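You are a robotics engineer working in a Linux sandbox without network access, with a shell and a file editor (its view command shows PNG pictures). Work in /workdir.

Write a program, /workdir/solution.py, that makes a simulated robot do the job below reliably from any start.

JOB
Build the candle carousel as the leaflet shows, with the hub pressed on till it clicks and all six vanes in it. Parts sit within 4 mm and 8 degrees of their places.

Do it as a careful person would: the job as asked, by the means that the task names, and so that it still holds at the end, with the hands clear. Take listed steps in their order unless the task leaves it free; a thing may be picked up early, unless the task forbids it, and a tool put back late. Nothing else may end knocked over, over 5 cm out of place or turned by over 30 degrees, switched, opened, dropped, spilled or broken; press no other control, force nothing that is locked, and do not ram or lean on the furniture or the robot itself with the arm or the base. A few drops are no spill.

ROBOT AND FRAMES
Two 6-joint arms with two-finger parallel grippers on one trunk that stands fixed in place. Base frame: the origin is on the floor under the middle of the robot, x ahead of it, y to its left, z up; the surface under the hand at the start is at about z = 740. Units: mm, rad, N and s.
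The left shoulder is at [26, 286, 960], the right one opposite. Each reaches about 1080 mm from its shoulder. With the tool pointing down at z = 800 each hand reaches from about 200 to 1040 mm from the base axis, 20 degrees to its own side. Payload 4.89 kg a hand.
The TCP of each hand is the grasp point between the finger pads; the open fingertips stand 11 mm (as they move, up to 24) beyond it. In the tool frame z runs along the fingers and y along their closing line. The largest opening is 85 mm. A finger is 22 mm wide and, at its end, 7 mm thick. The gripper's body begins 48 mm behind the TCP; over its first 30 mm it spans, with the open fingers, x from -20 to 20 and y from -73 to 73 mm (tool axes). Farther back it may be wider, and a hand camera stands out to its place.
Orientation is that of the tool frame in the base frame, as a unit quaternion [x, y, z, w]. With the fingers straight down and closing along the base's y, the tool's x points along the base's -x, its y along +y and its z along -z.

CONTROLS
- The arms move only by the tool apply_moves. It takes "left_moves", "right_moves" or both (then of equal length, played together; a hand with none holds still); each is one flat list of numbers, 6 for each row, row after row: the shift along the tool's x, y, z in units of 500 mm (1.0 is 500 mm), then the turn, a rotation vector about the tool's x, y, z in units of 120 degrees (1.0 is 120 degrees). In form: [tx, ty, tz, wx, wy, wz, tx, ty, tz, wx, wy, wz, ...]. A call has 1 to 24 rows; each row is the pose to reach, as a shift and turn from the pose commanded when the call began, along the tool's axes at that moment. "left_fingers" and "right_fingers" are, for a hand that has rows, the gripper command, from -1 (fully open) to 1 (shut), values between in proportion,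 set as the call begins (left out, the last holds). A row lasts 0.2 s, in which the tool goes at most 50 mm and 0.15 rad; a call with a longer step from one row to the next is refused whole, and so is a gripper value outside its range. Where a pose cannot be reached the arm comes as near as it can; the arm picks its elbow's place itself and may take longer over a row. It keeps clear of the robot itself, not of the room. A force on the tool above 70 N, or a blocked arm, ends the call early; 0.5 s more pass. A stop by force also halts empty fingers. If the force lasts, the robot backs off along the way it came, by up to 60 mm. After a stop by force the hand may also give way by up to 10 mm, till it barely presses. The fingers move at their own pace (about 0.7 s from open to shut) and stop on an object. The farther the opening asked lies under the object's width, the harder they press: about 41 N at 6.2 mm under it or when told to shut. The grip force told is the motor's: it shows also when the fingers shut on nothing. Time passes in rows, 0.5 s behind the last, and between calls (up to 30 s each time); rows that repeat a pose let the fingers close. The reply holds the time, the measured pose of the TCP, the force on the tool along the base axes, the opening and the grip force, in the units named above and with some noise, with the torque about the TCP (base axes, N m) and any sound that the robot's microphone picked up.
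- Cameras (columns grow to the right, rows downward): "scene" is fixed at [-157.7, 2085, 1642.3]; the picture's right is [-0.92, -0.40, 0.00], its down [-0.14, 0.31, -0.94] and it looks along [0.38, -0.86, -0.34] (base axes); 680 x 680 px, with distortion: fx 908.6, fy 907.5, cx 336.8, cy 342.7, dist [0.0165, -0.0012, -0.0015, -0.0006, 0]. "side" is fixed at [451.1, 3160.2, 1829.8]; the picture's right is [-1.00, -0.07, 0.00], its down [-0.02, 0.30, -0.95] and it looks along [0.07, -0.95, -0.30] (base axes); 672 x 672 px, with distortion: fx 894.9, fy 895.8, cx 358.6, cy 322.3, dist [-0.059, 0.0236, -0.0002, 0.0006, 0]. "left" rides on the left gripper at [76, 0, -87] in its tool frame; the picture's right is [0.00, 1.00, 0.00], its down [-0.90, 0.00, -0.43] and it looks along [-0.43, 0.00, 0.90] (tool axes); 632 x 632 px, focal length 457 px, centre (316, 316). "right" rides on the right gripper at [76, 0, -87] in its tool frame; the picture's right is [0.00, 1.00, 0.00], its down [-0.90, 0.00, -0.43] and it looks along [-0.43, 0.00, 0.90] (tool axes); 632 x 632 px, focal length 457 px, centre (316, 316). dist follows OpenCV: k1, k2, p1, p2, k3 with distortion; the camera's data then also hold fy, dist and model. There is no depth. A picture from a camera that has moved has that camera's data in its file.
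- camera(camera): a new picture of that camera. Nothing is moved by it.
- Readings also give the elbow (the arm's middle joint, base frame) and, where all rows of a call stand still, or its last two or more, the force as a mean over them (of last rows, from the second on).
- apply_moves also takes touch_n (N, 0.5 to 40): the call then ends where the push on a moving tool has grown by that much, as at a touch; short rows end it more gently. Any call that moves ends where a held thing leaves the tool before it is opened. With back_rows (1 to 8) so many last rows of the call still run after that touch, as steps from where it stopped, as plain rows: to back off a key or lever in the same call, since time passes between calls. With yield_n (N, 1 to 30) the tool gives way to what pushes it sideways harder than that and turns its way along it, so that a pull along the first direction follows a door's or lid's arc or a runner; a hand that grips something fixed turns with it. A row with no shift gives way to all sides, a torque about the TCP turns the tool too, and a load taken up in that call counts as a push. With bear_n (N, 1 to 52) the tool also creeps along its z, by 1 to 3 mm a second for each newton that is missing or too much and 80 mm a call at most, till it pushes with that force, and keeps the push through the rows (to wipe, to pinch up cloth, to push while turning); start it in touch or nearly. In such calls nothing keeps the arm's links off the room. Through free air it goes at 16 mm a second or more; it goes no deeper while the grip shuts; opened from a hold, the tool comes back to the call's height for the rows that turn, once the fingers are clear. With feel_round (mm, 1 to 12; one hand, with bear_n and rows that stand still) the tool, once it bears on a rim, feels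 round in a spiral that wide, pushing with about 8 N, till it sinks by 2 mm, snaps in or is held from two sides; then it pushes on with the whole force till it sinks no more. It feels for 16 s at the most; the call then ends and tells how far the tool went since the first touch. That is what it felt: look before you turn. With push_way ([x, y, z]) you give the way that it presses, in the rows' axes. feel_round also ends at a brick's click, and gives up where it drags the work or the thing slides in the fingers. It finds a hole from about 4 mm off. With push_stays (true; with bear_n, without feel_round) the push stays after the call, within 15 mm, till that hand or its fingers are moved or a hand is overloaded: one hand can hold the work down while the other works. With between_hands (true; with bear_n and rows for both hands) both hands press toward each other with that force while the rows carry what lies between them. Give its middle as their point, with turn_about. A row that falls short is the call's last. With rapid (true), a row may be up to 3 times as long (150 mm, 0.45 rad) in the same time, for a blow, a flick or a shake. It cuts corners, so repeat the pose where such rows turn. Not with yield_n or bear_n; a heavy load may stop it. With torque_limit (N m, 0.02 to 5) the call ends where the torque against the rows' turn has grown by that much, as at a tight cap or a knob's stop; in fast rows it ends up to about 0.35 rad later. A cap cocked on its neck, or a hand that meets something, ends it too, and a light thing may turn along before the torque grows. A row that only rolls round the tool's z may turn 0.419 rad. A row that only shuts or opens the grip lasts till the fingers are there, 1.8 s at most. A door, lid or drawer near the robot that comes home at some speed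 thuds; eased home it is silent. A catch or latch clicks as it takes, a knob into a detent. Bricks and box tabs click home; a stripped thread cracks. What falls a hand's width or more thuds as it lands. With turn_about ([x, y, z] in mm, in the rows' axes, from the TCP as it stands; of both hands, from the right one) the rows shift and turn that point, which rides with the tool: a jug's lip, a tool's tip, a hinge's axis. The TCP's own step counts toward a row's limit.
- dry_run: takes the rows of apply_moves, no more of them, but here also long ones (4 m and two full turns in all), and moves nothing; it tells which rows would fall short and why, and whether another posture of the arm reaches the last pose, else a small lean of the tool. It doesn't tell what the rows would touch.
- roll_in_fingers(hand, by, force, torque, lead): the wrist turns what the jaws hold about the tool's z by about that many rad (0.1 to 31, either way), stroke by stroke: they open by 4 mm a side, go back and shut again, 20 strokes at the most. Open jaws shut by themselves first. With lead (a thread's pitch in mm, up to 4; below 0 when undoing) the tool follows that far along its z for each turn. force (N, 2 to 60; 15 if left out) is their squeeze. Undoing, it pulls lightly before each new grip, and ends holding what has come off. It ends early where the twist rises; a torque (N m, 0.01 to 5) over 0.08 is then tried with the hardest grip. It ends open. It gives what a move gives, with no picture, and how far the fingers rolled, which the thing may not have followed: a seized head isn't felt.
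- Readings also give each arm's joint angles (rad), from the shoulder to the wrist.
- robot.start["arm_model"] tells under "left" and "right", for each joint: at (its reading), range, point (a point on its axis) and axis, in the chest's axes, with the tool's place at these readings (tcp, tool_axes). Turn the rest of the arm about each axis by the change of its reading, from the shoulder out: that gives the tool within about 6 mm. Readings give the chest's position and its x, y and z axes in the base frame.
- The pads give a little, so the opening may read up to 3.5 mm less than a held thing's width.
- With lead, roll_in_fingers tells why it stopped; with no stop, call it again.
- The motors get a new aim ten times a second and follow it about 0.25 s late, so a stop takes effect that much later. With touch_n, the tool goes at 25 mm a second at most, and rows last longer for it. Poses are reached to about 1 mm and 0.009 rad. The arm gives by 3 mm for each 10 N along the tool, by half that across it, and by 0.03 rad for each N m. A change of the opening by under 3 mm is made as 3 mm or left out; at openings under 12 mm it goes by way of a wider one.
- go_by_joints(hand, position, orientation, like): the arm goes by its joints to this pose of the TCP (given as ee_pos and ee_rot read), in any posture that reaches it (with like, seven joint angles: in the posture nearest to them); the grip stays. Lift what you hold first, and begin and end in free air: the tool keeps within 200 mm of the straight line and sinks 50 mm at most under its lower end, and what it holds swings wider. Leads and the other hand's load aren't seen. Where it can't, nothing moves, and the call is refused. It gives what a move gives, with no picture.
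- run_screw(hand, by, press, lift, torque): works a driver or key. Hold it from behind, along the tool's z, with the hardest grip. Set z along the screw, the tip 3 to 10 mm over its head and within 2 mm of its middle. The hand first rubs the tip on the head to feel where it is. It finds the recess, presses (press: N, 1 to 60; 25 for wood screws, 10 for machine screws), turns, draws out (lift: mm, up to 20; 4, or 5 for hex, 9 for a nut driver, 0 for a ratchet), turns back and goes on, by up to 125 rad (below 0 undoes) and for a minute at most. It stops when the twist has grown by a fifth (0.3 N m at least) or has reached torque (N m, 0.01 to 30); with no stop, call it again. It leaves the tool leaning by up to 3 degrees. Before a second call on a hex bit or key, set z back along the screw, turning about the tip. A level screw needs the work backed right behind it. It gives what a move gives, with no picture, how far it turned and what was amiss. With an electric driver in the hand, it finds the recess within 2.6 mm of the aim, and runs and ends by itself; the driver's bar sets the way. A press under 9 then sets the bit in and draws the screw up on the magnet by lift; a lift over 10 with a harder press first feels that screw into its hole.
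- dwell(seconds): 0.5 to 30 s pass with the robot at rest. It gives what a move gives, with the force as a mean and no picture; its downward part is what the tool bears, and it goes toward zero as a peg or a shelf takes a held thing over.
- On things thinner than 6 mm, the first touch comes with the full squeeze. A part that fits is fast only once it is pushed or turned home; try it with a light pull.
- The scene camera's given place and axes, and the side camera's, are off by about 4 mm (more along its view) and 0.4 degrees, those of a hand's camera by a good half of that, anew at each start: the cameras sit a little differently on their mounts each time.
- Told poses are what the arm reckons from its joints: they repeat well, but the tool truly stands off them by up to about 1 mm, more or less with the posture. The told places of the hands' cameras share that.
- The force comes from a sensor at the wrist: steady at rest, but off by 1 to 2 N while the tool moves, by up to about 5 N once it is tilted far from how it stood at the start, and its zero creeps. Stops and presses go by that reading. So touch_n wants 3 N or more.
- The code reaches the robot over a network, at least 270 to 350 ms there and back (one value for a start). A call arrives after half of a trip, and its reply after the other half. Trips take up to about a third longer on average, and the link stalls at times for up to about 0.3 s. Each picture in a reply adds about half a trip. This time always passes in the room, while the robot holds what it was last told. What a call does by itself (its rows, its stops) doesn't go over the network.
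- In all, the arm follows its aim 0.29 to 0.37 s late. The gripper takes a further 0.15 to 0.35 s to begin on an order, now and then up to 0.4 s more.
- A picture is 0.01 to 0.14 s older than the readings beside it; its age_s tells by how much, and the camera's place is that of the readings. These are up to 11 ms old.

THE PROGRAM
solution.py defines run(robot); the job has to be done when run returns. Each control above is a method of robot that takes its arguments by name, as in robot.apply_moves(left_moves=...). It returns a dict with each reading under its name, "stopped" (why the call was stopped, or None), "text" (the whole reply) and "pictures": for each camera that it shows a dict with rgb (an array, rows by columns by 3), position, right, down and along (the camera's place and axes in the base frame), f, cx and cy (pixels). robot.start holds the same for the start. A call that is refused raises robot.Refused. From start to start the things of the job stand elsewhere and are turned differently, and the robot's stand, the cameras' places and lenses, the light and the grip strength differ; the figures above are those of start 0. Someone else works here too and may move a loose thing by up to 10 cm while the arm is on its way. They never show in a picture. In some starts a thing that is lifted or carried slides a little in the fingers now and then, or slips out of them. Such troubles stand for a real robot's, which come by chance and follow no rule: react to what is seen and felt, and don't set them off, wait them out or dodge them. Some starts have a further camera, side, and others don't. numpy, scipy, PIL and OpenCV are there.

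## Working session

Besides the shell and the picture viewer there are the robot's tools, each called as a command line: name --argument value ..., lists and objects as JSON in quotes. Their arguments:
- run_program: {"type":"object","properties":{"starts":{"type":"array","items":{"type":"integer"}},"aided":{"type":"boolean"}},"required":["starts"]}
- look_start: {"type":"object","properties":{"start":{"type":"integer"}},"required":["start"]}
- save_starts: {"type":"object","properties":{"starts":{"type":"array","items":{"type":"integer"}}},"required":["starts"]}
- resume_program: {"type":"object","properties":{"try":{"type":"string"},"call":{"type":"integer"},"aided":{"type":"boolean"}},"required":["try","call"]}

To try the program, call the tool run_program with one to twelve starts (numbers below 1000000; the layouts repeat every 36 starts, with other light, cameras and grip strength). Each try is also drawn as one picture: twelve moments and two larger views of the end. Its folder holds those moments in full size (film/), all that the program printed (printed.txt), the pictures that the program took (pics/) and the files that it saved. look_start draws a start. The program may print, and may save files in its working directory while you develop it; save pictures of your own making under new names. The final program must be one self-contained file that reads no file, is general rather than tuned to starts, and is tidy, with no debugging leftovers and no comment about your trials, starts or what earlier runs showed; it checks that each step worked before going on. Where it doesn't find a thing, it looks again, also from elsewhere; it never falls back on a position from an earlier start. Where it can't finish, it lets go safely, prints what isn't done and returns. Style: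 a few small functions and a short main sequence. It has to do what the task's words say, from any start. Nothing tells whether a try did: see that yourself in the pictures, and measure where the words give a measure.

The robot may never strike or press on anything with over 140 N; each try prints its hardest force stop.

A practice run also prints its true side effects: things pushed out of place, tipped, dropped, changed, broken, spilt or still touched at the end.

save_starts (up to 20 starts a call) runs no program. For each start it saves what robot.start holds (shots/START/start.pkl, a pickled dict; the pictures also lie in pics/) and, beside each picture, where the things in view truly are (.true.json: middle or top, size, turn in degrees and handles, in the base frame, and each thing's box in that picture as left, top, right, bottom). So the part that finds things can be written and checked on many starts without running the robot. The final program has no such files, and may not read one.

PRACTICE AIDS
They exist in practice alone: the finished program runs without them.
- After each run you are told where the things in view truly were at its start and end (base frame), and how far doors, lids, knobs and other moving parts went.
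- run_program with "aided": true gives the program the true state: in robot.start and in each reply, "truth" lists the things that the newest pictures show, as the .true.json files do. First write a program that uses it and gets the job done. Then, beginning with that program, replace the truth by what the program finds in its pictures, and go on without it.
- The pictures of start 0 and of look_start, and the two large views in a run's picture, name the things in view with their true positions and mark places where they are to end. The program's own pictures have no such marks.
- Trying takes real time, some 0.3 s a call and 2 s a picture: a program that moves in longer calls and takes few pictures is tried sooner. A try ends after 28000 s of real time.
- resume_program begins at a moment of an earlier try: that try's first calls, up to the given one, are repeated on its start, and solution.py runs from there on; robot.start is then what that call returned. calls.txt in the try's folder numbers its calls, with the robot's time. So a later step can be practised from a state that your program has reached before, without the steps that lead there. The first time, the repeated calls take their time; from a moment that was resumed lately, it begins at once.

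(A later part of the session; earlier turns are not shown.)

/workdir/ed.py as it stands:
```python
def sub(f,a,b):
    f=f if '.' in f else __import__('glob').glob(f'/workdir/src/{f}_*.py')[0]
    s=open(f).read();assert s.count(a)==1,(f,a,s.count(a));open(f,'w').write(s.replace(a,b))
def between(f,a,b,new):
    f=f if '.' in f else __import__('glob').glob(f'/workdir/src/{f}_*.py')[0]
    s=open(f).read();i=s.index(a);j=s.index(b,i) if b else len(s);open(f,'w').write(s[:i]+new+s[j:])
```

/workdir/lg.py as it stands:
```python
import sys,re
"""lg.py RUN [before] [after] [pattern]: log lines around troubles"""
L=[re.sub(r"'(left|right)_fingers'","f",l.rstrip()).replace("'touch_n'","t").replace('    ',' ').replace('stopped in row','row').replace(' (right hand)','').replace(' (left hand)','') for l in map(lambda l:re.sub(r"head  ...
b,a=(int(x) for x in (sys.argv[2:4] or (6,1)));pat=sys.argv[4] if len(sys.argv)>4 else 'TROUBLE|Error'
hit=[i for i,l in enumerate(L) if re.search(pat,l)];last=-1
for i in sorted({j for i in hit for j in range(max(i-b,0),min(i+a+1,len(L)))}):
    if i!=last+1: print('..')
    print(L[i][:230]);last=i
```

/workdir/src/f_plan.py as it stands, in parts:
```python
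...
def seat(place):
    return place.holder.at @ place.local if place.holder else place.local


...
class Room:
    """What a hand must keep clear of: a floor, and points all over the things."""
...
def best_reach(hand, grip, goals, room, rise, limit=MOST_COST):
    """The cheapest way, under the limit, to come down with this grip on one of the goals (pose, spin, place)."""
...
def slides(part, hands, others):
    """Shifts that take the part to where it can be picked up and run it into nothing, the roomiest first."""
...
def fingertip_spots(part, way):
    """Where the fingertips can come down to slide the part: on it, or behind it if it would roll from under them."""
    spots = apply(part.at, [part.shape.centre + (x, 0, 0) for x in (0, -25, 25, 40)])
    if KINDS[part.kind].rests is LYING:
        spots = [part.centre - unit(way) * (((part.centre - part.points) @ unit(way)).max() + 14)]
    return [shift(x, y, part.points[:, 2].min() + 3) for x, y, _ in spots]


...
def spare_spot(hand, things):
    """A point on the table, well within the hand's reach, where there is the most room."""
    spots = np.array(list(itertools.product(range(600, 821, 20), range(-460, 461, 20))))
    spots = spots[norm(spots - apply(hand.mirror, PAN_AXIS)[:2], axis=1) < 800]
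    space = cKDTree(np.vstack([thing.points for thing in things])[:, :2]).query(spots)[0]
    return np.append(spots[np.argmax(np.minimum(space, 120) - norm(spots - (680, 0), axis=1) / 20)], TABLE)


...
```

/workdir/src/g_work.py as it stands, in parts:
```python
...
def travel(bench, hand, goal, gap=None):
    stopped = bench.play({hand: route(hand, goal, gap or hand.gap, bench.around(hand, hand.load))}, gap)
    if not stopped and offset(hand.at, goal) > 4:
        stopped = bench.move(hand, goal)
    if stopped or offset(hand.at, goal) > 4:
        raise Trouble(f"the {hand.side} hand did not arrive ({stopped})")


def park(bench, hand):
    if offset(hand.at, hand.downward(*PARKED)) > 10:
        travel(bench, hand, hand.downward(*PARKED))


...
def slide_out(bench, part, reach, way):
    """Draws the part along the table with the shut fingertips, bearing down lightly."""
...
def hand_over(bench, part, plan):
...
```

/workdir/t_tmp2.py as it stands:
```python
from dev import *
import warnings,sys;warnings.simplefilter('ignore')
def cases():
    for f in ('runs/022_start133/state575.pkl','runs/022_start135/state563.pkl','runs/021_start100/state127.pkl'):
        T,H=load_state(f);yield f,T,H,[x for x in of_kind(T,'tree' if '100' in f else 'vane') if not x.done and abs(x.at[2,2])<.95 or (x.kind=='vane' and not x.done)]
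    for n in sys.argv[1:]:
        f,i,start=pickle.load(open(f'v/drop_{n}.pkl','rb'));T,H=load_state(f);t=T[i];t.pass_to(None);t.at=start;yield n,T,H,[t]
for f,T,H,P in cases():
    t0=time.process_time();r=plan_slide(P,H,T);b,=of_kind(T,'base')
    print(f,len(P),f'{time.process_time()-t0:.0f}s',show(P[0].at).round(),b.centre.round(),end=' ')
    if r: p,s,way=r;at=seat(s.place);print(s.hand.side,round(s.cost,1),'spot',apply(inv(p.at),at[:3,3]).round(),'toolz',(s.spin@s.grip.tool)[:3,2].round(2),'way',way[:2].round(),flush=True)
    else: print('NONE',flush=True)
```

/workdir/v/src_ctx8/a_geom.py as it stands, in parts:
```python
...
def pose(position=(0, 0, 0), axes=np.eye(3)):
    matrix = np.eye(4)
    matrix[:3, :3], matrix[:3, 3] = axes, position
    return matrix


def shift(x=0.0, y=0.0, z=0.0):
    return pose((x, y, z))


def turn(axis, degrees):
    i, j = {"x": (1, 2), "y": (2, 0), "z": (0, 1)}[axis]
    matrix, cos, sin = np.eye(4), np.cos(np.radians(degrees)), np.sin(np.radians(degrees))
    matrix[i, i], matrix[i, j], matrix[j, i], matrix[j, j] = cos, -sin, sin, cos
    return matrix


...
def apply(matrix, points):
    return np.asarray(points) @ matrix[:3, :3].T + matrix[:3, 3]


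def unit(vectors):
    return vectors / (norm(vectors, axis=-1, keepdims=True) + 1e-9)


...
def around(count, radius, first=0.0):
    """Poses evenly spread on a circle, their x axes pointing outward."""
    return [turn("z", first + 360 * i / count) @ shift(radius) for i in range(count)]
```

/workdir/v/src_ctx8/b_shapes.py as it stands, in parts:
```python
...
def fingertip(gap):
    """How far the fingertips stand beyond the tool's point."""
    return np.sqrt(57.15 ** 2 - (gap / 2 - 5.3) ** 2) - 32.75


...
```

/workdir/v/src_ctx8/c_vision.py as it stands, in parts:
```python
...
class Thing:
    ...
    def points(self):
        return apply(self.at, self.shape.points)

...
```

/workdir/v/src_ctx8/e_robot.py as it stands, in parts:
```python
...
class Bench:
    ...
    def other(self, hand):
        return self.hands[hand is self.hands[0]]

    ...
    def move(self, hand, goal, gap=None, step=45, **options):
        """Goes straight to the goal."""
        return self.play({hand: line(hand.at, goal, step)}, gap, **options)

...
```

resume_program --try "022_start135" --call 430

```text
start 135: the program ran to its end; ended at 1326 s after 155 calls; force stops 0; side effects: none; picture: runs/026_start135/film.png
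truly, at the start (base frame, mm): carousel base middle [655.0, -16.0, 762.0], turned -92.0 degrees; carousel turntable middle [539.0, -155.0, 820.0], turned 92.0 degrees; wooden tree middle [753.0, -152.0, 772.0], turned 87.0 degrees; wooden tree middle [890.0, -214.0, 772.0], turned -140.0 degrees; wooden snowman middle [491.0, -444.0, 772.0], turned -62.0 degrees; turned post middle [708.0, -228.0, 819.0], turned -95.0 degrees; red candle middle [653.0, -223.0, 780.0], turned -95.0 degrees; turned post middle [704.0, -283.0, 819.0], turned -95.0 degrees; red candle middle [648.0, -278.0, 780.0], turned -95.0 degrees; turned post middle [699.0, -337.0, 819.0], turned -95.0 degrees; red candle middle [643.0, -333.0, 780.0], turned -95.0 degrees; turned post middle [694.0, -392.0, 819.0], turned -95.0 degrees; red candle middle [639.0, -387.0, 780.0], turned -95.0 degrees; cross yoke middle [686.0, 236.0, 746.0], turned -48.0 degrees; fan vane middle [700.0, 508.0, 751.0], turned 21.0 degrees; fan vane middle [532.0, 346.0, 765.0], turned 0.0 degrees
truly, at the end (base frame, mm): carousel base middle [655.0, -16.0, 762.0], turned -92.0 degrees; carousel turntable middle [655.0, -16.0, 843.0], turned 44.0 degrees; wooden tree middle [679.0, -42.0, 816.0], turned -126.0 degrees; wooden tree middle [621.0, -24.0, 816.0], turned -138.0 degrees; wooden snowman middle [665.0, 18.0, 817.0], turned 46.0 degrees; turned post middle [597.0, -71.0, 825.0], turned -79.0 degrees; red candle middle [575.0, -13.0, 804.0], turned -77.0 degrees; turned post middle [600.0, 42.0, 825.0], turned -77.0 degrees; red candle middle [652.0, -96.0, 804.0], turned -76.0 degrees; turned post middle [709.0, -75.0, 825.0], turned -77.0 degrees; red candle middle [658.0, 64.0, 804.0], turned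 -137.0 degrees; turned post middle [713.0, 38.0, 825.0], turned -63.0 degrees; red candle middle [734.0, -19.0, 804.0], turned -106.0 degrees; cross yoke middle [655.0, -16.0, 889.0], turned -47.0 degrees; fan vane middle [722.0, -35.0, 932.0], turned -16.0 degrees; fan vane middle [604.0, 76.0, 773.0], turned 118.0 degrees
Trying again: the vane had to be slid into the open first
Trying again: the vane had to be slid into the open first
Trying again: no way was found to fetch a vane
Trying again: the vane had to be slid into the open first
Trying again: the vane had to be slid into the open first
Trying again: no way was found to fetch a vane
Trying again: no way was found to fetch a vane
TROUBLE no way was found to fetch a vane
done 19 real 1441
```

resume_program --try "022_start133" --call 423

```text
start 133: the program ran to its end; ended at 1027 s after 75 calls; force stops 0; side effects: none; picture: runs/027_start133/film.png
truly, at the start (base frame, mm): carousel base middle [633.0, -84.0, 762.0], turned 112.0 degrees; carousel turntable middle [561.0, -313.0, 820.0], turned 30.0 degrees; wooden tree middle [788.0, -311.0, 772.0], turned 141.0 degrees; wooden tree middle [614.0, -525.0, 772.0], turned 9.0 degrees; wooden snowman middle [486.0, -453.0, 772.0], turned 102.0 degrees; turned post middle [728.0, -261.0, 819.0], turned -91.0 degrees; red candle middle [672.0, -260.0, 780.0], turned -91.0 degrees; turned post middle [727.0, -316.0, 819.0], turned -91.0 degrees; red candle middle [671.0, -315.0, 780.0], turned -91.0 degrees; turned post middle [726.0, -371.0, 819.0], turned -91.0 degrees; red candle middle [670.0, -370.0, 780.0], turned -91.0 degrees; turned post middle [725.0, -426.0, 819.0], turned -91.0 degrees; red candle middle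 [669.0, -425.0, 780.0], turned -91.0 degrees; cross yoke middle [711.0, 268.0, 746.0], turned 179.0 degrees; fan vane middle [498.0, 325.0, 765.0], turned 8.0 degrees; fan vane middle [569.0, 457.0, 751.0], turned 49.0 degrees
truly, at the end (base frame, mm): carousel base middle [633.0, -84.0, 762.0], turned 112.0 degrees; carousel turntable middle [633.0, -84.0, 843.0], turned 51.0 degrees; wooden tree middle [661.0, -106.0, 816.0], turned 175.0 degrees; wooden tree middle [600.0, -97.0, 816.0], turned 48.0 degrees; wooden snowman middle [639.0, -48.0, 817.0], turned -161.0 degrees; turned post middle [601.0, -157.0, 825.0], turned -85.0 degrees; red candle middle [559.0, -113.0, 804.0], turned -24.0 degrees; turned post middle [560.0, -52.0, 825.0], turned -70.0 degrees; red candle middle [662.0, -158.0, 804.0], turned -38.0 degrees; turned post middle [706.0, -115.0, 825.0], turned -54.0 degrees; red candle middle [604.0, -9.0, 804.0], turned -99.0 degrees; turned post middle [664.0, -10.0, 825.0], turned -54.0 degrees; red candle middle [707.0, -55.0, 804.0], turned -144.0 degrees; cross yoke middle [633.0, -84.0, 889.0], turned 157.0 degrees; fan vane middle [652.0, -17.0, 932.0], turned 74.0 degrees; fan vane middle [700.0, -67.0, 932.0], turned 14.0 degrees
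Trying again: the vane had to be slid into the open first
The carousel is built.
done 20 real 460
```

```bash
cd /workdir && for r in 027_start133 026_start135; do python3 lg.py $r 0 0 "== slide|bear|t: 4|heard|'vane', '" | grep -v '^\.\.' | sed "s/found.*'vane', '/found /; s/\[\] (.*//" | cut -c1-150 | head -20; done
```

```text
[0 0s] == slide vane (600.4 21.3 753.4 161.9 0.2 32.8) left spot (675.6 69.0 743.0) way (0.0 80.0 0.0)
[3 880s] mv l 22 {t: 4} (676.0 69.7 770.2) F(-0.3 2.5 2.6) gap 0.0 STOP row 22: touch
[4 885s] mv l 21 {'bear_n': 6} (676.1 148.3 766.5) F(-0.8 -2.9 7.8) gap 0.0
[24 913s] found (595 32 752 124 -0 30)', 0.77)] 
[0 0s] == slide vane (621.2 40.1 798.7 146.3 30.7 117.8) left spot (587.0 107.5 743.0) way (0.0 80.0 0.0)
[3 908s] mv l 22 {t: 4} (586.6 108.1 775.9) F(0.6 1.4 0.8) gap 0.0 STOP row 21: touch
[4 913s] mv l 20 {'bear_n': 6} (585.9 186.2 765.8) F(0.7 -3.5 6.4) gap 0.0
[24 940s] found (621 40 799 146 31 118)', 0.75)] 
[24 940s] == slide vane (621.4 40.1 798.8 146.5 30.8 117.7) left spot (587.3 107.6 743.0) way (0.0 80.0 0.0)
[27 977s] mv l 22 {t: 4} (587.0 108.2 777.1) F(0.9 -0.1 0.5) gap 0.0 STOP row 20: touch
[28 982s] mv l 21 {'bear_n': 6} (587.0 186.6 765.8) F(0.9 -3.7 4.4) gap 0.0
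[48 1010s] found (653 39 741 -67 2 127)', 0.46)] 
[67 1065s] found (621 40 799 145 31 118)', 0.73)] 
[67 1065s] == slide vane (621.2 40.0 799.3 144.7 31.3 117.7) left spot (587.5 107.1 743.0) way (0.0 80.0 0.0)
[71 1112s] mv l 22 {t: 4} (588.2 107.5 776.6) F(0.1 -0.2 1.6) gap 0.0 STOP row 21: touch
[72 1117s] mv l 20 {'bear_n': 6} (587.6 187.0 766.3) F(0.4 -3.0 3.6) gap 0.0
[92 1144s] found (622 40 799 145 31 118)', 0.69)] 
[92 1144s] == slide vane (621.7 39.8 799.3 145.4 31.3 117.9) left spot (593.7 95.5 743.0) way (-40.0 69.3 0.0)
[95 1180s] mv l 22 {t: 4} (593.9 95.6 784.4) F(-0.5 2.1 0.4) gap 0.0 STOP row 18: touch
[96 1185s] mv l 20 {'bear_n': 6} (555.0 163.8 766.0) F(2.5 -3.8 7.3) gap 0.0
[116 1212s] found (641 30 735 126 -6 125)', 0.5)] 
[154 1325s] found (653 40 749 -72 3 129)', 0.45)] 
```

```bash
cd /workdir && python3 - <<'E'
from ed import *
between('f','def fingertip_spots(','def spare_spot(','''def pinch_spots(part, way):
    """Where the fingers can shut to slide the part: along its length, or behind it if it is a round one."""
    spots = apply(part.at, [(x, 0, 6) for x in (0, 20, 40, 55, 70, 80)])
    if KINDS[part.kind].rests is LYING:
        spots = [part.centre - unit(way) * (((part.centre - part.points) @ unit(way)).max() + 15)]
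    return [shift(x, y, part.points[:, 2].min() + 1) for x, y, _ in spots]


def plan_slide(parts, hands, things):
    """For parts that no grip can lift: one of them, a way to pinch it where it sticks out, and a shift; or None."""
    for part in parts:
        others, found = [thing for thing in things if thing is not part], []
        room, later = Room(things), Room(others)
        for way in slides(part, hands, others):
            for hand, grip, spot in itertools.product(hands, PINCHES, pinch_spots(part, way)):
                goals = [(spot, spin, Place(None, spot, 0)) for spin in around(12, 0)]
                reach = best_reach(hand, grip, goals, room, PICK_RISE)
                if reach and best_reach(hand, grip, [(pose(way) @ spot, reach.spin, None)], later, PICK_RISE):
                    found.append((reach.cost + grip.cost, part, reach, way))
            if found:
                return min(found, key=lambda each: each[0])[1:]
    return None


''')
between('f','# Poses of the shut hand','SPINS = {','''# Grips with the lowest edge of the fingertips at the origin.
PINCHES = [Grip(turn("y", pitch) @ DOWN @ shift(11 * np.sign(pitch), 0, -fingertip(14)), width, abs(pitch) / 10 + width / 10)
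           for pitch in (0, -25, 25, -45, 45) for width in (14, 34)]
''')
between('g','def slide_out(','def hand_over(','''def slide_out(bench, part, reach, way):
    """Pinches the part just over the table and draws it along by the way."""
    hand, gap, tool = reach.hand, reach.grip.width + SPARE_GAP, seat(reach.place) @ reach.spin @ reach.grip.tool
    park(bench, bench.other(hand))
    travel(bench, hand, shift(z=PICK_RISE) @ tool, gap)
    bench.move(hand, tool, step=5, touch_n=5)
    bench.move(hand, hand.at, gap=0)
    bench.move(hand, pose(way + 2 * UP) @ hand.at, step=5, touch_n=8)
    bench.move(hand, hand.at, gap=gap)
    bench.move(hand, shift(z=PICK_RISE) @ hand.at)
    part.at = pose(way * (hand.at - tool)[:3, 3].dot(way) / SLIDE ** 2) @ part.at


''')
E
export OMP_NUM_THREADS=1; python3 t_tmp2.py tree22 vane0 vane1 vane4 candle3
```

```text
runs/022_start133/state575.pkl 1 14s [601.  22. 754. 162.   0.  33.] [633. -83. 762.] left 6.5 spot [80. -2. 12.] toolz [-0.61 -0.35 -0.71] way [ 0. 80.]
runs/022_start135/state563.pkl 1 14s [621.  40. 800. 145.  31. 118.] [655. -16. 762.] left 5.1 spot [86. -6. 15.] toolz [ 0.21 -0.37 -0.91] way [ 0. 80.]
runs/021_start100/state127.pkl 1 9s [ 945.  -34.  758. -175.   78. -132.] [772.  37. 762.] NONE
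tree22 1 22s [ 716. -255.  754.  105.   90.    0.] [630. -50. 762.] NONE
vane0 1 20s [512. -64. 746. -81.  -5.  84.] [630. -48. 762.] NONE
vane1 1 9s [582. 133. 753. -44.   8.  50.] [700.  25. 762.] right 2.4 spot [ 2. 11. -6.] toolz [ 0.  0. -1.] way [69. 40.]
vane4 1 9s [ 733.  203.  758.    0.    7. -160.] [763.  99. 762.] left 8.1 spot [81. -0. -6.] toolz [ 0.71  0.   -0.71] way [-69.  40.]
candle3 1 21s [ 716. -145.  747. -169.   90.    0.] [619. -17. 762.] NONE
```

```bash
cd /workdir && python3 - <<'E'
from ed import *
sub('f','for width in (14, 34)]','for width in (0, 16, 34)]')
sub('g','''    part.at = pose(way * (hand.at - tool)[:3, 3].dot(way) / SLIDE ** 2) @ part.at
''','')
sub('f','.max() + 15)]','.max() + 18)]')
E
export OMP_NUM_THREADS=1; python3 t_tmp2.py tree22 vane0 vane1 vane4 candle3
```

```text
runs/022_start133/state575.pkl 1 15s [601.  22. 754. 162.   0.  33.] [633. -83. 762.] left 6.5 spot [80. -2. 12.] toolz [-0.61 -0.35 -0.71] way [ 0. 80.]
runs/022_start135/state563.pkl 1 17s [621.  40. 800. 145.  31. 118.] [655. -16. 762.] left 5.1 spot [86. -6. 15.] toolz [ 0.21 -0.37 -0.91] way [ 0. 80.]
runs/021_start100/state127.pkl 1 11s [ 945.  -34.  758. -175.   78. -132.] [772.  37. 762.] NONE
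tree22 1 25s [ 716. -255.  754.  105.   90.    0.] [630. -50. 762.] NONE
vane0 1 28s [512. -64. 746. -81.  -5.  84.] [630. -48. 762.] NONE
vane1 1 12s [582. 133. 753. -44.   8.  50.] [700.  25. 762.] right 2.4 spot [ 2. 11. -6.] toolz [ 0.  0. -1.] way [69. 40.]
vane4 1 11s [ 733.  203.  758.    0.    7. -160.] [763.  99. 762.] left 8.1 spot [81. -0. -6.] toolz [ 0.71  0.   -0.71] way [-69.  40.]
candle3 1 22s [ 716. -145.  747. -169.   90.    0.] [619. -17. 762.] NONE
```

resume_program --try "022_start135" --call 430

```text
start 135: the program ran to its end; ended at 1058 s after 77 calls; force stops 0; side effects: none; picture: runs/028_start135/film.png
truly, at the start (base frame, mm): carousel base middle [655.0, -16.0, 762.0], turned -92.0 degrees; carousel turntable middle [539.0, -155.0, 820.0], turned 92.0 degrees; wooden tree middle [753.0, -152.0, 772.0], turned 87.0 degrees; wooden tree middle [890.0, -214.0, 772.0], turned -140.0 degrees; wooden snowman middle [491.0, -444.0, 772.0], turned -62.0 degrees; turned post middle [708.0, -228.0, 819.0], turned -95.0 degrees; red candle middle [653.0, -223.0, 780.0], turned -95.0 degrees; turned post middle [704.0, -283.0, 819.0], turned -95.0 degrees; red candle middle [648.0, -278.0, 780.0], turned -95.0 degrees; turned post middle [699.0, -337.0, 819.0], turned -95.0 degrees; red candle middle [643.0, -333.0, 780.0], turned -95.0 degrees; turned post middle [694.0, -392.0, 819.0], turned -95.0 degrees; red candle middle [639.0, -387.0, 780.0], turned -95.0 degrees; cross yoke middle [686.0, 236.0, 746.0], turned -48.0 degrees; fan vane middle [700.0, 508.0, 751.0], turned 21.0 degrees; fan vane middle [532.0, 346.0, 765.0], turned 0.0 degrees
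truly, at the end (base frame, mm): carousel base middle [655.0, -16.0, 762.0], turned -92.0 degrees; carousel turntable middle [655.0, -16.0, 843.0], turned 44.0 degrees; wooden tree middle [679.0, -42.0, 816.0], turned -125.0 degrees; wooden tree middle [621.0, -24.0, 816.0], turned -137.0 degrees; wooden snowman middle [665.0, 18.0, 817.0], turned 46.0 degrees; turned post middle [597.0, -71.0, 825.0], turned -79.0 degrees; red candle middle [575.0, -13.0, 804.0], turned -77.0 degrees; turned post middle [600.0, 42.0, 825.0], turned -77.0 degrees; red candle middle [652.0, -96.0, 804.0], turned -76.0 degrees; turned post middle [709.0, -75.0, 825.0], turned -77.0 degrees; red candle middle [658.0, 64.0, 804.0], turned -137.0 degrees; turned post middle [713.0, 38.0, 825.0], turned -63.0 degrees; red candle middle [734.0, -19.0, 804.0], turned -106.0 degrees; cross yoke middle [655.0, -16.0, 889.0], turned -47.0 degrees; fan vane middle [722.0, -35.0, 932.0], turned -16.0 degrees; fan vane middle [638.0, 51.0, 933.0], turned 104.0 degrees
Trying again: the vane had to be slid into the open first
The carousel is built.
done 20 real 659
```

resume_program --try "022_start133" --call 423

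```text
start 133: the program ran to its end; ended at 1150 s after 112 calls; force stops 0; side effects: none; picture: runs/029_start133/film.png
truly, at the start (base frame, mm): carousel base middle [633.0, -84.0, 762.0], turned 112.0 degrees; carousel turntable middle [561.0, -313.0, 820.0], turned 30.0 degrees; wooden tree middle [788.0, -311.0, 772.0], turned 141.0 degrees; wooden tree middle [614.0, -525.0, 772.0], turned 9.0 degrees; wooden snowman middle [486.0, -453.0, 772.0], turned 102.0 degrees; turned post middle [728.0, -261.0, 819.0], turned -91.0 degrees; red candle middle [672.0, -260.0, 780.0], turned -91.0 degrees; turned post middle [727.0, -316.0, 819.0], turned -91.0 degrees; red candle middle [671.0, -315.0, 780.0], turned -91.0 degrees; turned post middle [726.0, -371.0, 819.0], turned -91.0 degrees; red candle middle [670.0, -370.0, 780.0], turned -91.0 degrees; turned post middle [725.0, -426.0, 819.0], turned -91.0 degrees; red candle middle [669.0, -425.0, 780.0], turned -91.0 degrees; cross yoke middle [711.0, 268.0, 746.0], turned 179.0 degrees; fan vane middle [498.0, 325.0, 765.0], turned 8.0 degrees; fan vane middle [569.0, 457.0, 751.0], turned 49.0 degrees
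truly, at the end (base frame, mm): carousel base middle [634.0, -85.0, 762.0], turned 111.0 degrees; carousel turntable middle [634.0, -85.0, 843.0], turned 39.0 degrees; wooden tree middle [599.0, -90.0, 816.0], turned 34.0 degrees; wooden snowman middle [648.0, -52.0, 816.0], turned -174.0 degrees; turned post middle [601.0, -158.0, 825.0], turned -85.0 degrees; red candle middle [559.0, -114.0, 804.0], turned -24.0 degrees; turned post middle [560.0, -53.0, 825.0], turned -70.0 degrees; red candle middle [662.0, -160.0, 804.0], turned -38.0 degrees; red candle middle [605.0, -10.0, 804.0], turned -99.0 degrees; turned post middle [666.0, -12.0, 825.0], turned -54.0 degrees; red candle middle [708.0, -57.0, 804.0], turned -144.0 degrees; cross yoke middle [634.0, -86.0, 889.0], turned 156.0 degrees; fan vane middle [668.0, -25.0, 932.0], turned 61.0 degrees; fan vane middle [704.0, -84.0, 932.0], turned 1.0 degrees; fan vane middle [565.0, -86.0, 932.0], turned -179.0 degrees; fan vane middle [670.0, -145.0, 932.0], turned -59.0 degrees
Trying again: the vane had to be slid into the open first
Trying again: the vane had to be slid into the open first
The carousel is built.
done 20 real 1062
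```

```bash
cd /workdir && cat opt.json && ls && wc -l src/*.py && cat build.sh
```

```text
{"troubles": 7, "resume": {"133": "/workdir/runs/022_start133/state423.pkl", "135": "/workdir/runs/022_start135/state430.pkl"}}
__pycache__
build.sh
cal005.npy
calib0.py
dev.py
dev_solution.py
dims.py
ed.py
explib.py
fits.py
ins.py
lg.py
mont.py
montage.py
nud.py
opt.json
pics
rect.py
runs
scan.py
shots
solution.py
src
st.py
start0
t_colour.py
t_conf.py
t_dbg.py
t_drop.py
t_fig.py
t_find.py
t_free.py
t_hub.py
t_lab.py
t_leaf.py
t_models.py
t_off.py
t_plan.py
t_ray.py
t_route.py
t_seated.py
t_show.py
t_sim.py
t_tmp.py
t_tmp2.py
t_top.py
t_two.py
v
wrap.py
   78 src/a_geom.py
  205 src/b_shapes.py
  229 src/c_vision.py
  210 src/d_search.py
  154 src/e_robot.py
  327 src/f_plan.py
  386 src/g_work.py
 1589 total
#!/bin/sh
cd /workdir && cat src/[a-z]_*.py | python3 -c "import sys; print(sys.stdin.read().rstrip())" > ${1:-solution.py}
```

```bash
cd /workdir && cat src/g_work.py
```

```text
# ---------------------------------------------------------------- looking around

SURVEY = [(500, 150, 0), (500, 450, 0), (780, 450, 0), (780, 150, 0), (720, 220, 90), (720, 480, 90)]
SURVEY_HEIGHT, PARKED, FARTHEST_BASE = 1085, (420, 560, 1100), 880
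# How far a fit may move a thing, in mm and degrees.
RESTING, SEATED = (3, 3, 0.7, 1, 1, 4), (0.7, 0.7, 1.5, 1.5, 1.5, 3)
GRIPPED, SLID = (1.5, 1.5, 0.05, 1, 3, 1), (1, 1, 3, 1, 5, 1)
HOLDING = {"base": (2, 2, 0.3, 0.1, 0.1, 1), "turntable": (1.5, 1.5, 0.3, 0.3, 0.3, 6), "hub": (2, 2, 0.3, 1, 1, 6)}


def travel(bench, hand, goal, gap=None):
    stopped = bench.play({hand: route(hand, goal, gap or hand.gap, bench.around(hand, hand.load))}, gap)
    if not stopped and offset(hand.at, goal) > 4:
        stopped = bench.move(hand, goal)
    if stopped or offset(hand.at, goal) > 4:
        raise Trouble(f"the {hand.side} hand did not arrive ({stopped})")


def park(bench, hand):
    if offset(hand.at, hand.downward(*PARKED)) > 10:
        travel(bench, hand, hand.downward(*PARKED))


def survey(bench, variant):
    """Pictures of the whole table from both hands; each variant takes them from other spots."""
    views, aside = [], (variant > 0) * apply(turn("z", 137 * variant), (45, 0, 0))
    bench.play({hand: sum(hand.climb(hand.at, SURVEY_HEIGHT), []) for hand in bench.hands})
    for x, outward, yaw in SURVEY:
        spot = x + aside[0], outward + aside[1] / 2, SURVEY_HEIGHT, yaw + aside[1] / 2
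        bench.play({hand: hand.sweep([hand.posture(hand.at), hand.posture(hand.downward(*spot))])
                    for hand in bench.hands}, 85)
        views += [bench.look(hand) for hand in bench.hands]
    return views


def look_around(bench, variant, afresh=False):
    """Forgets the things that are no longer where they were, or all loose ones, and looks for those that are missing."""
    views, things = survey(bench, variant), bench.things
    if not things:
        take_stock(["leaflet"], views, things, FAR_SIDE)
        landmarks = list(things)
        take_stock(["base", "rack", "tray", "yoke"], views, landmarks)
        calibrate(bench.hands, landmarks[len(things):], views)
    for thing in list(things):
        doubted = afresh and not thing.done and thing.kind not in ("leaflet", "base")
        if thing in things and (doubted or not is_there(thing, views, things)):
            for lost in [thing] + riders(thing, things):
                things.remove(lost)
    take_stock(list(KINDS)[1:], views, things)
    for part in (part for kind in SEATS for part in of_kind(things, kind) if not part.done):
        for place in free_places(part.kind, things):
            if sits_in(part, place) and (place.holder.done or place.holder.kind == "base"):
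                part.pass_to(place.holder)
                part.done = True


def check_on(bench, thing, view, spread, frame=None):
    """Fits a thing anew in a close view; a hub in plain view is tried at other turns too, as it spins freely.

    A part that was put in stays where it was if too little of it shows.
    """
    before, others = thing.at, bench.around(view.hand, thing)
    yaws = (0, 20, -20) if thing.kind == "hub" and not view.hand.load and not riders(thing, others) else (0,)
    if refit(thing, [before @ turn("z", yaw) for yaw in yaws], [view], others, spread, frame) < SURE:
        thing.at = before
        if not (thing.done and is_there(thing, [view], others)):
            raise Trouble(f"the {thing.kind} is not where it was")


def measure_load(bench, view):
    """Finds how the part sits in the fingers. Its distance from the camera is kept, unless it has slid or swung."""
    part, pads = view.hand.load, view.hand.at @ shift(z=14)
    others, before = bench.around(view.hand, part), part.at
    sight = apply(inv(pads), part.centre) - apply(inv(pads), view.camera[:3, 3])
    settle(part, [view], others, GRIPPED, pads @ turn("y", heading(sight[::-2])))
    steady = part.match > 0.42 and offset(part.at @ inv(before) @ pads, pads) < 2.2
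    fits = [(part.match + (0.05 if steady else -0.03), part.at)]
    for swing, slide in itertools.product((0, 10, -10, 20, -20, 32, -32, 45, -45, 70, -70), (0, 6)):
        part.at = shift(z=-slide) @ pads @ turn("y", swing) @ inv(pads) @ before
        settle(part, [view], others, SLID, pads, reach=16)
        fits.append((part.match - abs(swing) / 300, part.at))
        if steady or part.match > 0.63:
            break
    match, part.at = max(fits, key=lambda each: each[0])
    if match < 0.25:
        part.at = before
        raise Trouble(f"the {part.kind} does not show in the fingers")


# ---------------------------------------------------------------- handling

# Where to aim on one try after another, off the place as it was seen.
NUDGES = [(0, 0), (-0.8, 0), (0.8, 0), (0, 0), (0, 0.8), (0, -0.8), (-1.6, 0), (1.6, 0), (0, 0)]


def in_slot(part):
    return isinstance(part.holder, Thing) and part.holder.kind in ("rack", "tray")


def move_in(bench, part, reach, approach):
    """Looks at the part from where the hand hovers and moves the open fingers around it, along the approach.

    A part that stands in a slot is taken square to the slot, or its peg would jam there.
    """
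    hand = reach.hand
    check_on(bench, part, bench.look(hand), RESTING)
    if in_slot(part):
        peg = (TABLE + 15 - part.at[2, 3]) * UP
        part.at = pose(apply(part.at, peg)) @ turn("z", heading(part.at[:, 0])) @ pose(-peg)
    tool = part.at @ reach.spin @ reach.grip.tool
    start = pose(0.8 * approach) @ tool
    bench.play({hand: line(hand.at, start) + line(start, tool)}, touch_n=5)
    if offset(hand.at, tool) > 3:
        bench.move(hand, start)
        raise Trouble(f"the fingers met something on their way to the {part.kind}")


def grasp(bench, part, reach, approach):
    hand, grip = reach.hand, reach.grip
    move_in(bench, part, reach, approach)
    bench.move(hand, hand.at, gap=0)
    if not -4.5 < hand.gap - grip.width < min(3 + hand.unrest / 2, 8):
        bench.move(hand, hand.at, gap=grip.width + SPARE_GAP)
        bench.move(hand, pose(approach) @ hand.at)
        raise Trouble(f"the fingers did not shut on the {part.kind}")
    part.holder, part.local = hand, inv(reach.spin @ grip.tool)
    hand.load, hand.load_gap = part, hand.gap


def let_go(bench, hand):
    hand.load.pass_to(None)
    hand.load = None
    bench.move(hand, hand.at, gap=hand.gap + SPARE_GAP)
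    bench.move(hand, shift(z=PICK_RISE) @ hand.at)


def hover_over(bench, part, reach):
    park(bench, bench.other(reach.hand))
    travel(bench, reach.hand, shift(z=PICK_RISE) @ part.at @ reach.spin @ reach.grip.tool, reach.grip.width + SPARE_GAP)


def pick_up(bench, part, reach):
    """Grips the part and lifts it. If its rack or tray comes along, both are put down again."""
    hand, holder = reach.hand, in_slot(part) and part.holder
    hover_over(bench, part, reach)
    grasp(bench, part, reach, PICK_RISE * UP)
    start = hand.at
    bench.move(hand, shift(z=PICK_RISE) @ start, step=20)
    view = bench.look(hand)
    if holder and not is_there(holder, [view], bench.things):
        bench.move(hand, start, touch_n=6)
        let_go(bench, hand)
        raise Trouble(f"the {part.kind} sticks in its slot")
    measure_load(bench, view)


def turn_hub(bench, vane, reach, degrees):
    """Turns the hub with the fingers loosely astride one of its vanes."""
    hand, hub = reach.hand, vane.holder
    hover_over(bench, vane, reach)
    move_in(bench, vane, reach, PICK_RISE * UP)
    bench.move(hand, hand.at, gap=reach.grip.width + 3)
    astride = inv(hub.at) @ hand.at
    bench.play({hand: [hub.at @ turn("z", yaw) @ astride for yaw in np.linspace(0, degrees, 12)]}, touch_n=6)
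    hub.holder.at = hub.holder.at @ turn("z", heading((inv(hub.at) @ hand.at @ inv(astride))[:, 0]))
    bench.move(hand, hand.at, gap=reach.grip.width + SPARE_GAP)
    bench.move(hand, shift(z=PICK_RISE) @ hand.at)
    view = bench.look(hand)
    follow_spin(hub.holder, [view], bench.things, 25)
    check_on(bench, hub, view, HOLDING["hub"], hub.at)
    check_on(bench, vane, view, RESTING)


def slide_out(bench, part, reach, way):
    """Pinches the part just over the table and draws it along by the way."""
    hand, gap, tool = reach.hand, reach.grip.width + SPARE_GAP, seat(reach.place) @ reach.spin @ reach.grip.tool
    park(bench, bench.other(hand))
    travel(bench, hand, shift(z=PICK_RISE) @ tool, gap)
    bench.move(hand, tool, step=5, touch_n=5)
    bench.move(hand, hand.at, gap=0)
    bench.move(hand, pose(way + 2 * UP) @ hand.at, step=5, touch_n=8)
    bench.move(hand, hand.at, gap=gap)
    bench.move(hand, shift(z=PICK_RISE) @ hand.at)


def hand_over(bench, part, plan):
    giver, taker, grip = plan.pick.hand, plan.put.hand, plan.put.grip
    travel(bench, giver, plan.meeting @ inv(part.local))
    measure_load(bench, bench.look(giver))
    back = -BACK_OFF * (part.at @ grip.tool)[:3, 2]
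    travel(bench, taker, pose(back) @ part.at @ grip.tool, grip.width + SPARE_GAP)
    giver.load_gap = 0
    grasp(bench, part, plan.put, back)
    giver.load = None
    bench.move(giver, giver.at, gap=plan.pick.grip.width + SPARE_GAP)
    bench.move(giver, giver.at @ shift(z=-2 * BACK_OFF))
    park(bench, giver)
    measure_load(bench, bench.look(taker))


def carry(bench, reach):
    """Brings the held part over its place."""
    travel(bench, reach.hand, shift(z=hover_height(reach.hand.load, reach.place)) @ seating(reach))


def seating(reach):
    """The pose of the tool in which the part that it holds is in its place."""
    return seat(reach.place) @ reach.spin @ inv(reach.hand.load.local)


def set_down(bench, hand):
    """Puts the held part on a free spot of the table."""
    park(bench, bench.other(hand))
    with contextlib.suppress(Trouble):
        measure_load(bench, bench.look(hand))
    others = bench.around(hand, hand.load)
    spot = spare_spot(hand, others)
    if reach := plan_set_down(hand, spot, bench.hands, others):
        carry(bench, reach)
    else:
        tool = hand.downward(0, 0, 950)
        x, y, _ = spot - apply(tool @ hand.load.local, hand.load.shape.centre)
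        travel(bench, hand, shift(x, y) @ tool)
    bench.move(hand, shift(z=TABLE - min(piece.points[:, 2].min() for piece in hand.body)) @ hand.at, touch_n=4)
    let_go(bench, hand)


def aim(bench, reach):
    """Looks at the held part and at its place. Returns the pose of the tool that seats it."""
    view, holder = bench.look(reach.hand), reach.place.holder
    measure_load(bench, view)
    check_on(bench, holder, view, HOLDING[holder.kind], holder.at)
    return seating(reach)


def lower_in(bench, reach, nudge):
    """Lowers the held part into its place, aiming anew on the way. Tells whether it got to the bottom."""
    hand, kind, tool, depth = reach.hand, reach.hand.load.kind, seating(reach), reach.place.depth
    for height in {"yoke": (48, 34, 18), "hub": (24, 19)}.get(kind, (depth + 8, depth + 3)):
        planned, tool = tool, pose(unit(tool[:3, :2].T * [1, 1, 0]).T @ nudge) @ aim(bench, reach)
        if rows_between(planned, tool, 15) > 0.6:
            return False
        if bench.move(hand, shift(z=height) @ tool, step=45 if height > depth else 2.5, touch_n=5):
            return False
    tool = pose(unit(tool[:3, :2].T * [1, 1, 0]).T @ nudge) @ aim(bench, reach)
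    bench.move(hand, shift(z=-3) @ tool, step=2.5, touch_n=5)
    return (hand.at - tool)[2, 3] < min(depth / 2, 5)


def put_in(bench, hand, places):
    part = hand.load
    for nudge in NUDGES:
        reach = plan_put(hand, places, bench.around(hand, part))
        if not reach:
            break
        carry(bench, reach)
        if lower_in(bench, reach, nudge):
            holder, at = reach.place.holder, reach.place.local @ reach.spin
            let_go(bench, hand)
            view, part.holder, part.local = bench.look(hand), holder, at
            check_on(bench, holder, view, HOLDING[holder.kind], holder.at)
            check_on(bench, part, view, SEATED, part.at)
            part.done = sits_in(part, reach.place)
            if part.done:
                return
            break
        rise = seat(reach.place)[2, 3] + hover_height(part, reach.place) - part.at[2, 3]
        bench.move(hand, shift(z=max(rise, 0)) @ hand.at, step=10)
        measure_load(bench, bench.look(hand))
    raise Trouble(f"the {part.kind} did not go into its place")


def install(bench, kinds):
    """Puts one more part of these kinds in its place, or turns the hub toward where a vane can go in."""
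    loose = [thing for thing in of_kind(bench.things, *kinds) if not thing.done]
    if found := plan_next(loose, bench.hands, bench.things):
        part, places, plan = found
        pick_up(bench, part, plan.pick)
        if plan.meeting is not None:
            hand_over(bench, part, plan)
        put_in(bench, plan.put.hand, places)
        for hand in bench.hands:
            hand.unrest = 0
    elif "vane" in kinds and (found := plan_turn(loose, bench.hands, bench.things)):
        turn_hub(bench, *found)
    elif found := plan_lift(loose, bench.hands, bench.things):
        pick_up(bench, *found)
        raise Trouble(f"the {found[0].kind} has to be moved into the open first")
    elif found := plan_slide(loose, bench.hands, bench.things):
        slide_out(bench, *found)
        raise Trouble(f"the {found[0].kind} had to be slid into the open first")
    else:
        raise Trouble(f"no way was found to fetch a {kinds[-1]}")


def reach_for(bench, kind):
    """Brings a hand over the one thing of this kind. Returns the thing and the way to grip it."""
    found = plan_lift(of_kind(bench.things, kind), bench.hands, bench.things)
    if not found:
        raise Trouble(f"no way was found to reach the {kind}")
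    hover_over(bench, *found)
    return found


def draw_base_nearer(bench):
    """Slides the base a little toward the arms if its far side is out of their reach."""
    for base in of_kind(bench.things, "base"):
        toward = min(((apply(hand.mirror, PAN_AXIS) - base.centre) * [1, 1, 0] for hand in bench.hands), key=norm)
        if norm(toward) > FARTHEST_BASE and not riders(base, bench.things):
            room = Room([thing for thing in bench.things if thing is not base], -np.inf)
            ways = [pose(apply(turn("z", yaw), 42 * unit(toward))) for yaw in (0, 15, -15, 30, -30, 45, -45)]
            way = max(ways, key=lambda way: room.distance(base.shape, way @ base.at, ROOMY))
            reach = reach_for(bench, "base")[1]
            grasp(bench, base, reach, PICK_RISE * UP)
            bench.move(reach.hand, way @ reach.hand.at, step=4, touch_n=20)
            let_go(bench, reach.hand)
            bench.things.remove(base)
            look_around(bench, 1)


def press_hub_home(bench):
    """Presses on the middle of the hub with the shut fingertips, and listens for the click."""
    hub, reach = reach_for(bench, "hub")
    hand = reach.hand
    check_on(bench, hub, bench.look(hand), RESTING)
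    corners = apply(hand.at, gripper(0).corners)
    tip = corners[corners[:, 2] < corners[:, 2].min() + 1.5].mean(0)
    touch = pose(apply(hub.at, 18 * UP) - tip) @ hand.at
    bench.move(hand, shift(z=12) @ touch, gap=0)
    bench.move(hand, shift(z=-3) @ touch, step=2.5, touch_n=5)
    bench.play({hand: [hand.at] * 10}, bear_n=52, push_way=(-hand.at[2, :3]).tolist())
    bench.move(hand, shift(z=15) @ hand.at)
    bench.move(hand, shift(z=PICK_RISE) @ touch, gap=60)
    hub.at = hub.holder.at @ SEATS["hub"][1][0] @ turn("z", heading(hub.local[:, 0]))
    check_on(bench, hub, bench.look(hand), RESTING)
    if not bench.clicked:
        raise Trouble("the hub did not click")


# ---------------------------------------------------------------- the job

STEPS = [("turntable",), ("snowman", "tree"), ("candle",), ("post",), ("yoke",), ("hub",), ("vane",)]
MOST_TRIES = 8


def missing(bench, kinds=SEATS):
    """The parts of these kinds that are not in their places."""
    return [kind for kind in kinds
            for _ in range(KINDS[kind].count - sum(thing.done for thing in of_kind(bench.things, kind)))]


def free_hands(bench):
    for hand in bench.hands:
        if hand.load:
            set_down(bench, hand)


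def build(bench):
    draw_base_nearer(bench)
    for kinds in STEPS:
        if "vane" in kinds and not bench.clicked:
            press_hub_home(bench)
        while missing(bench, kinds):
            install(bench, kinds)


def run(robot):
    bench, tries = Bench(robot), collections.Counter()
    while tries[len(missing(bench))] < MOST_TRIES:
        try:
            tries[len(missing(bench))] += 1
            free_hands(bench)
            look_around(bench, sum(tries.values()) - 1, afresh=tries[len(missing(bench))] in (3, 5, 7))
            if not missing(bench):
                break
            build(bench)
        except (Trouble, robot.Refused) as trouble:
            print("Trying again:", trouble)
            for hand in bench.hands:
                hand.unrest += 4
    with contextlib.suppress(Trouble, robot.Refused):
        free_hands(bench)
    for hand in bench.hands:
        with contextlib.suppress(Trouble, robot.Refused):
            park(bench, hand)
    print("Not in place: " + ", ".join(missing(bench)) if missing(bench) else "The carousel is built.")
```

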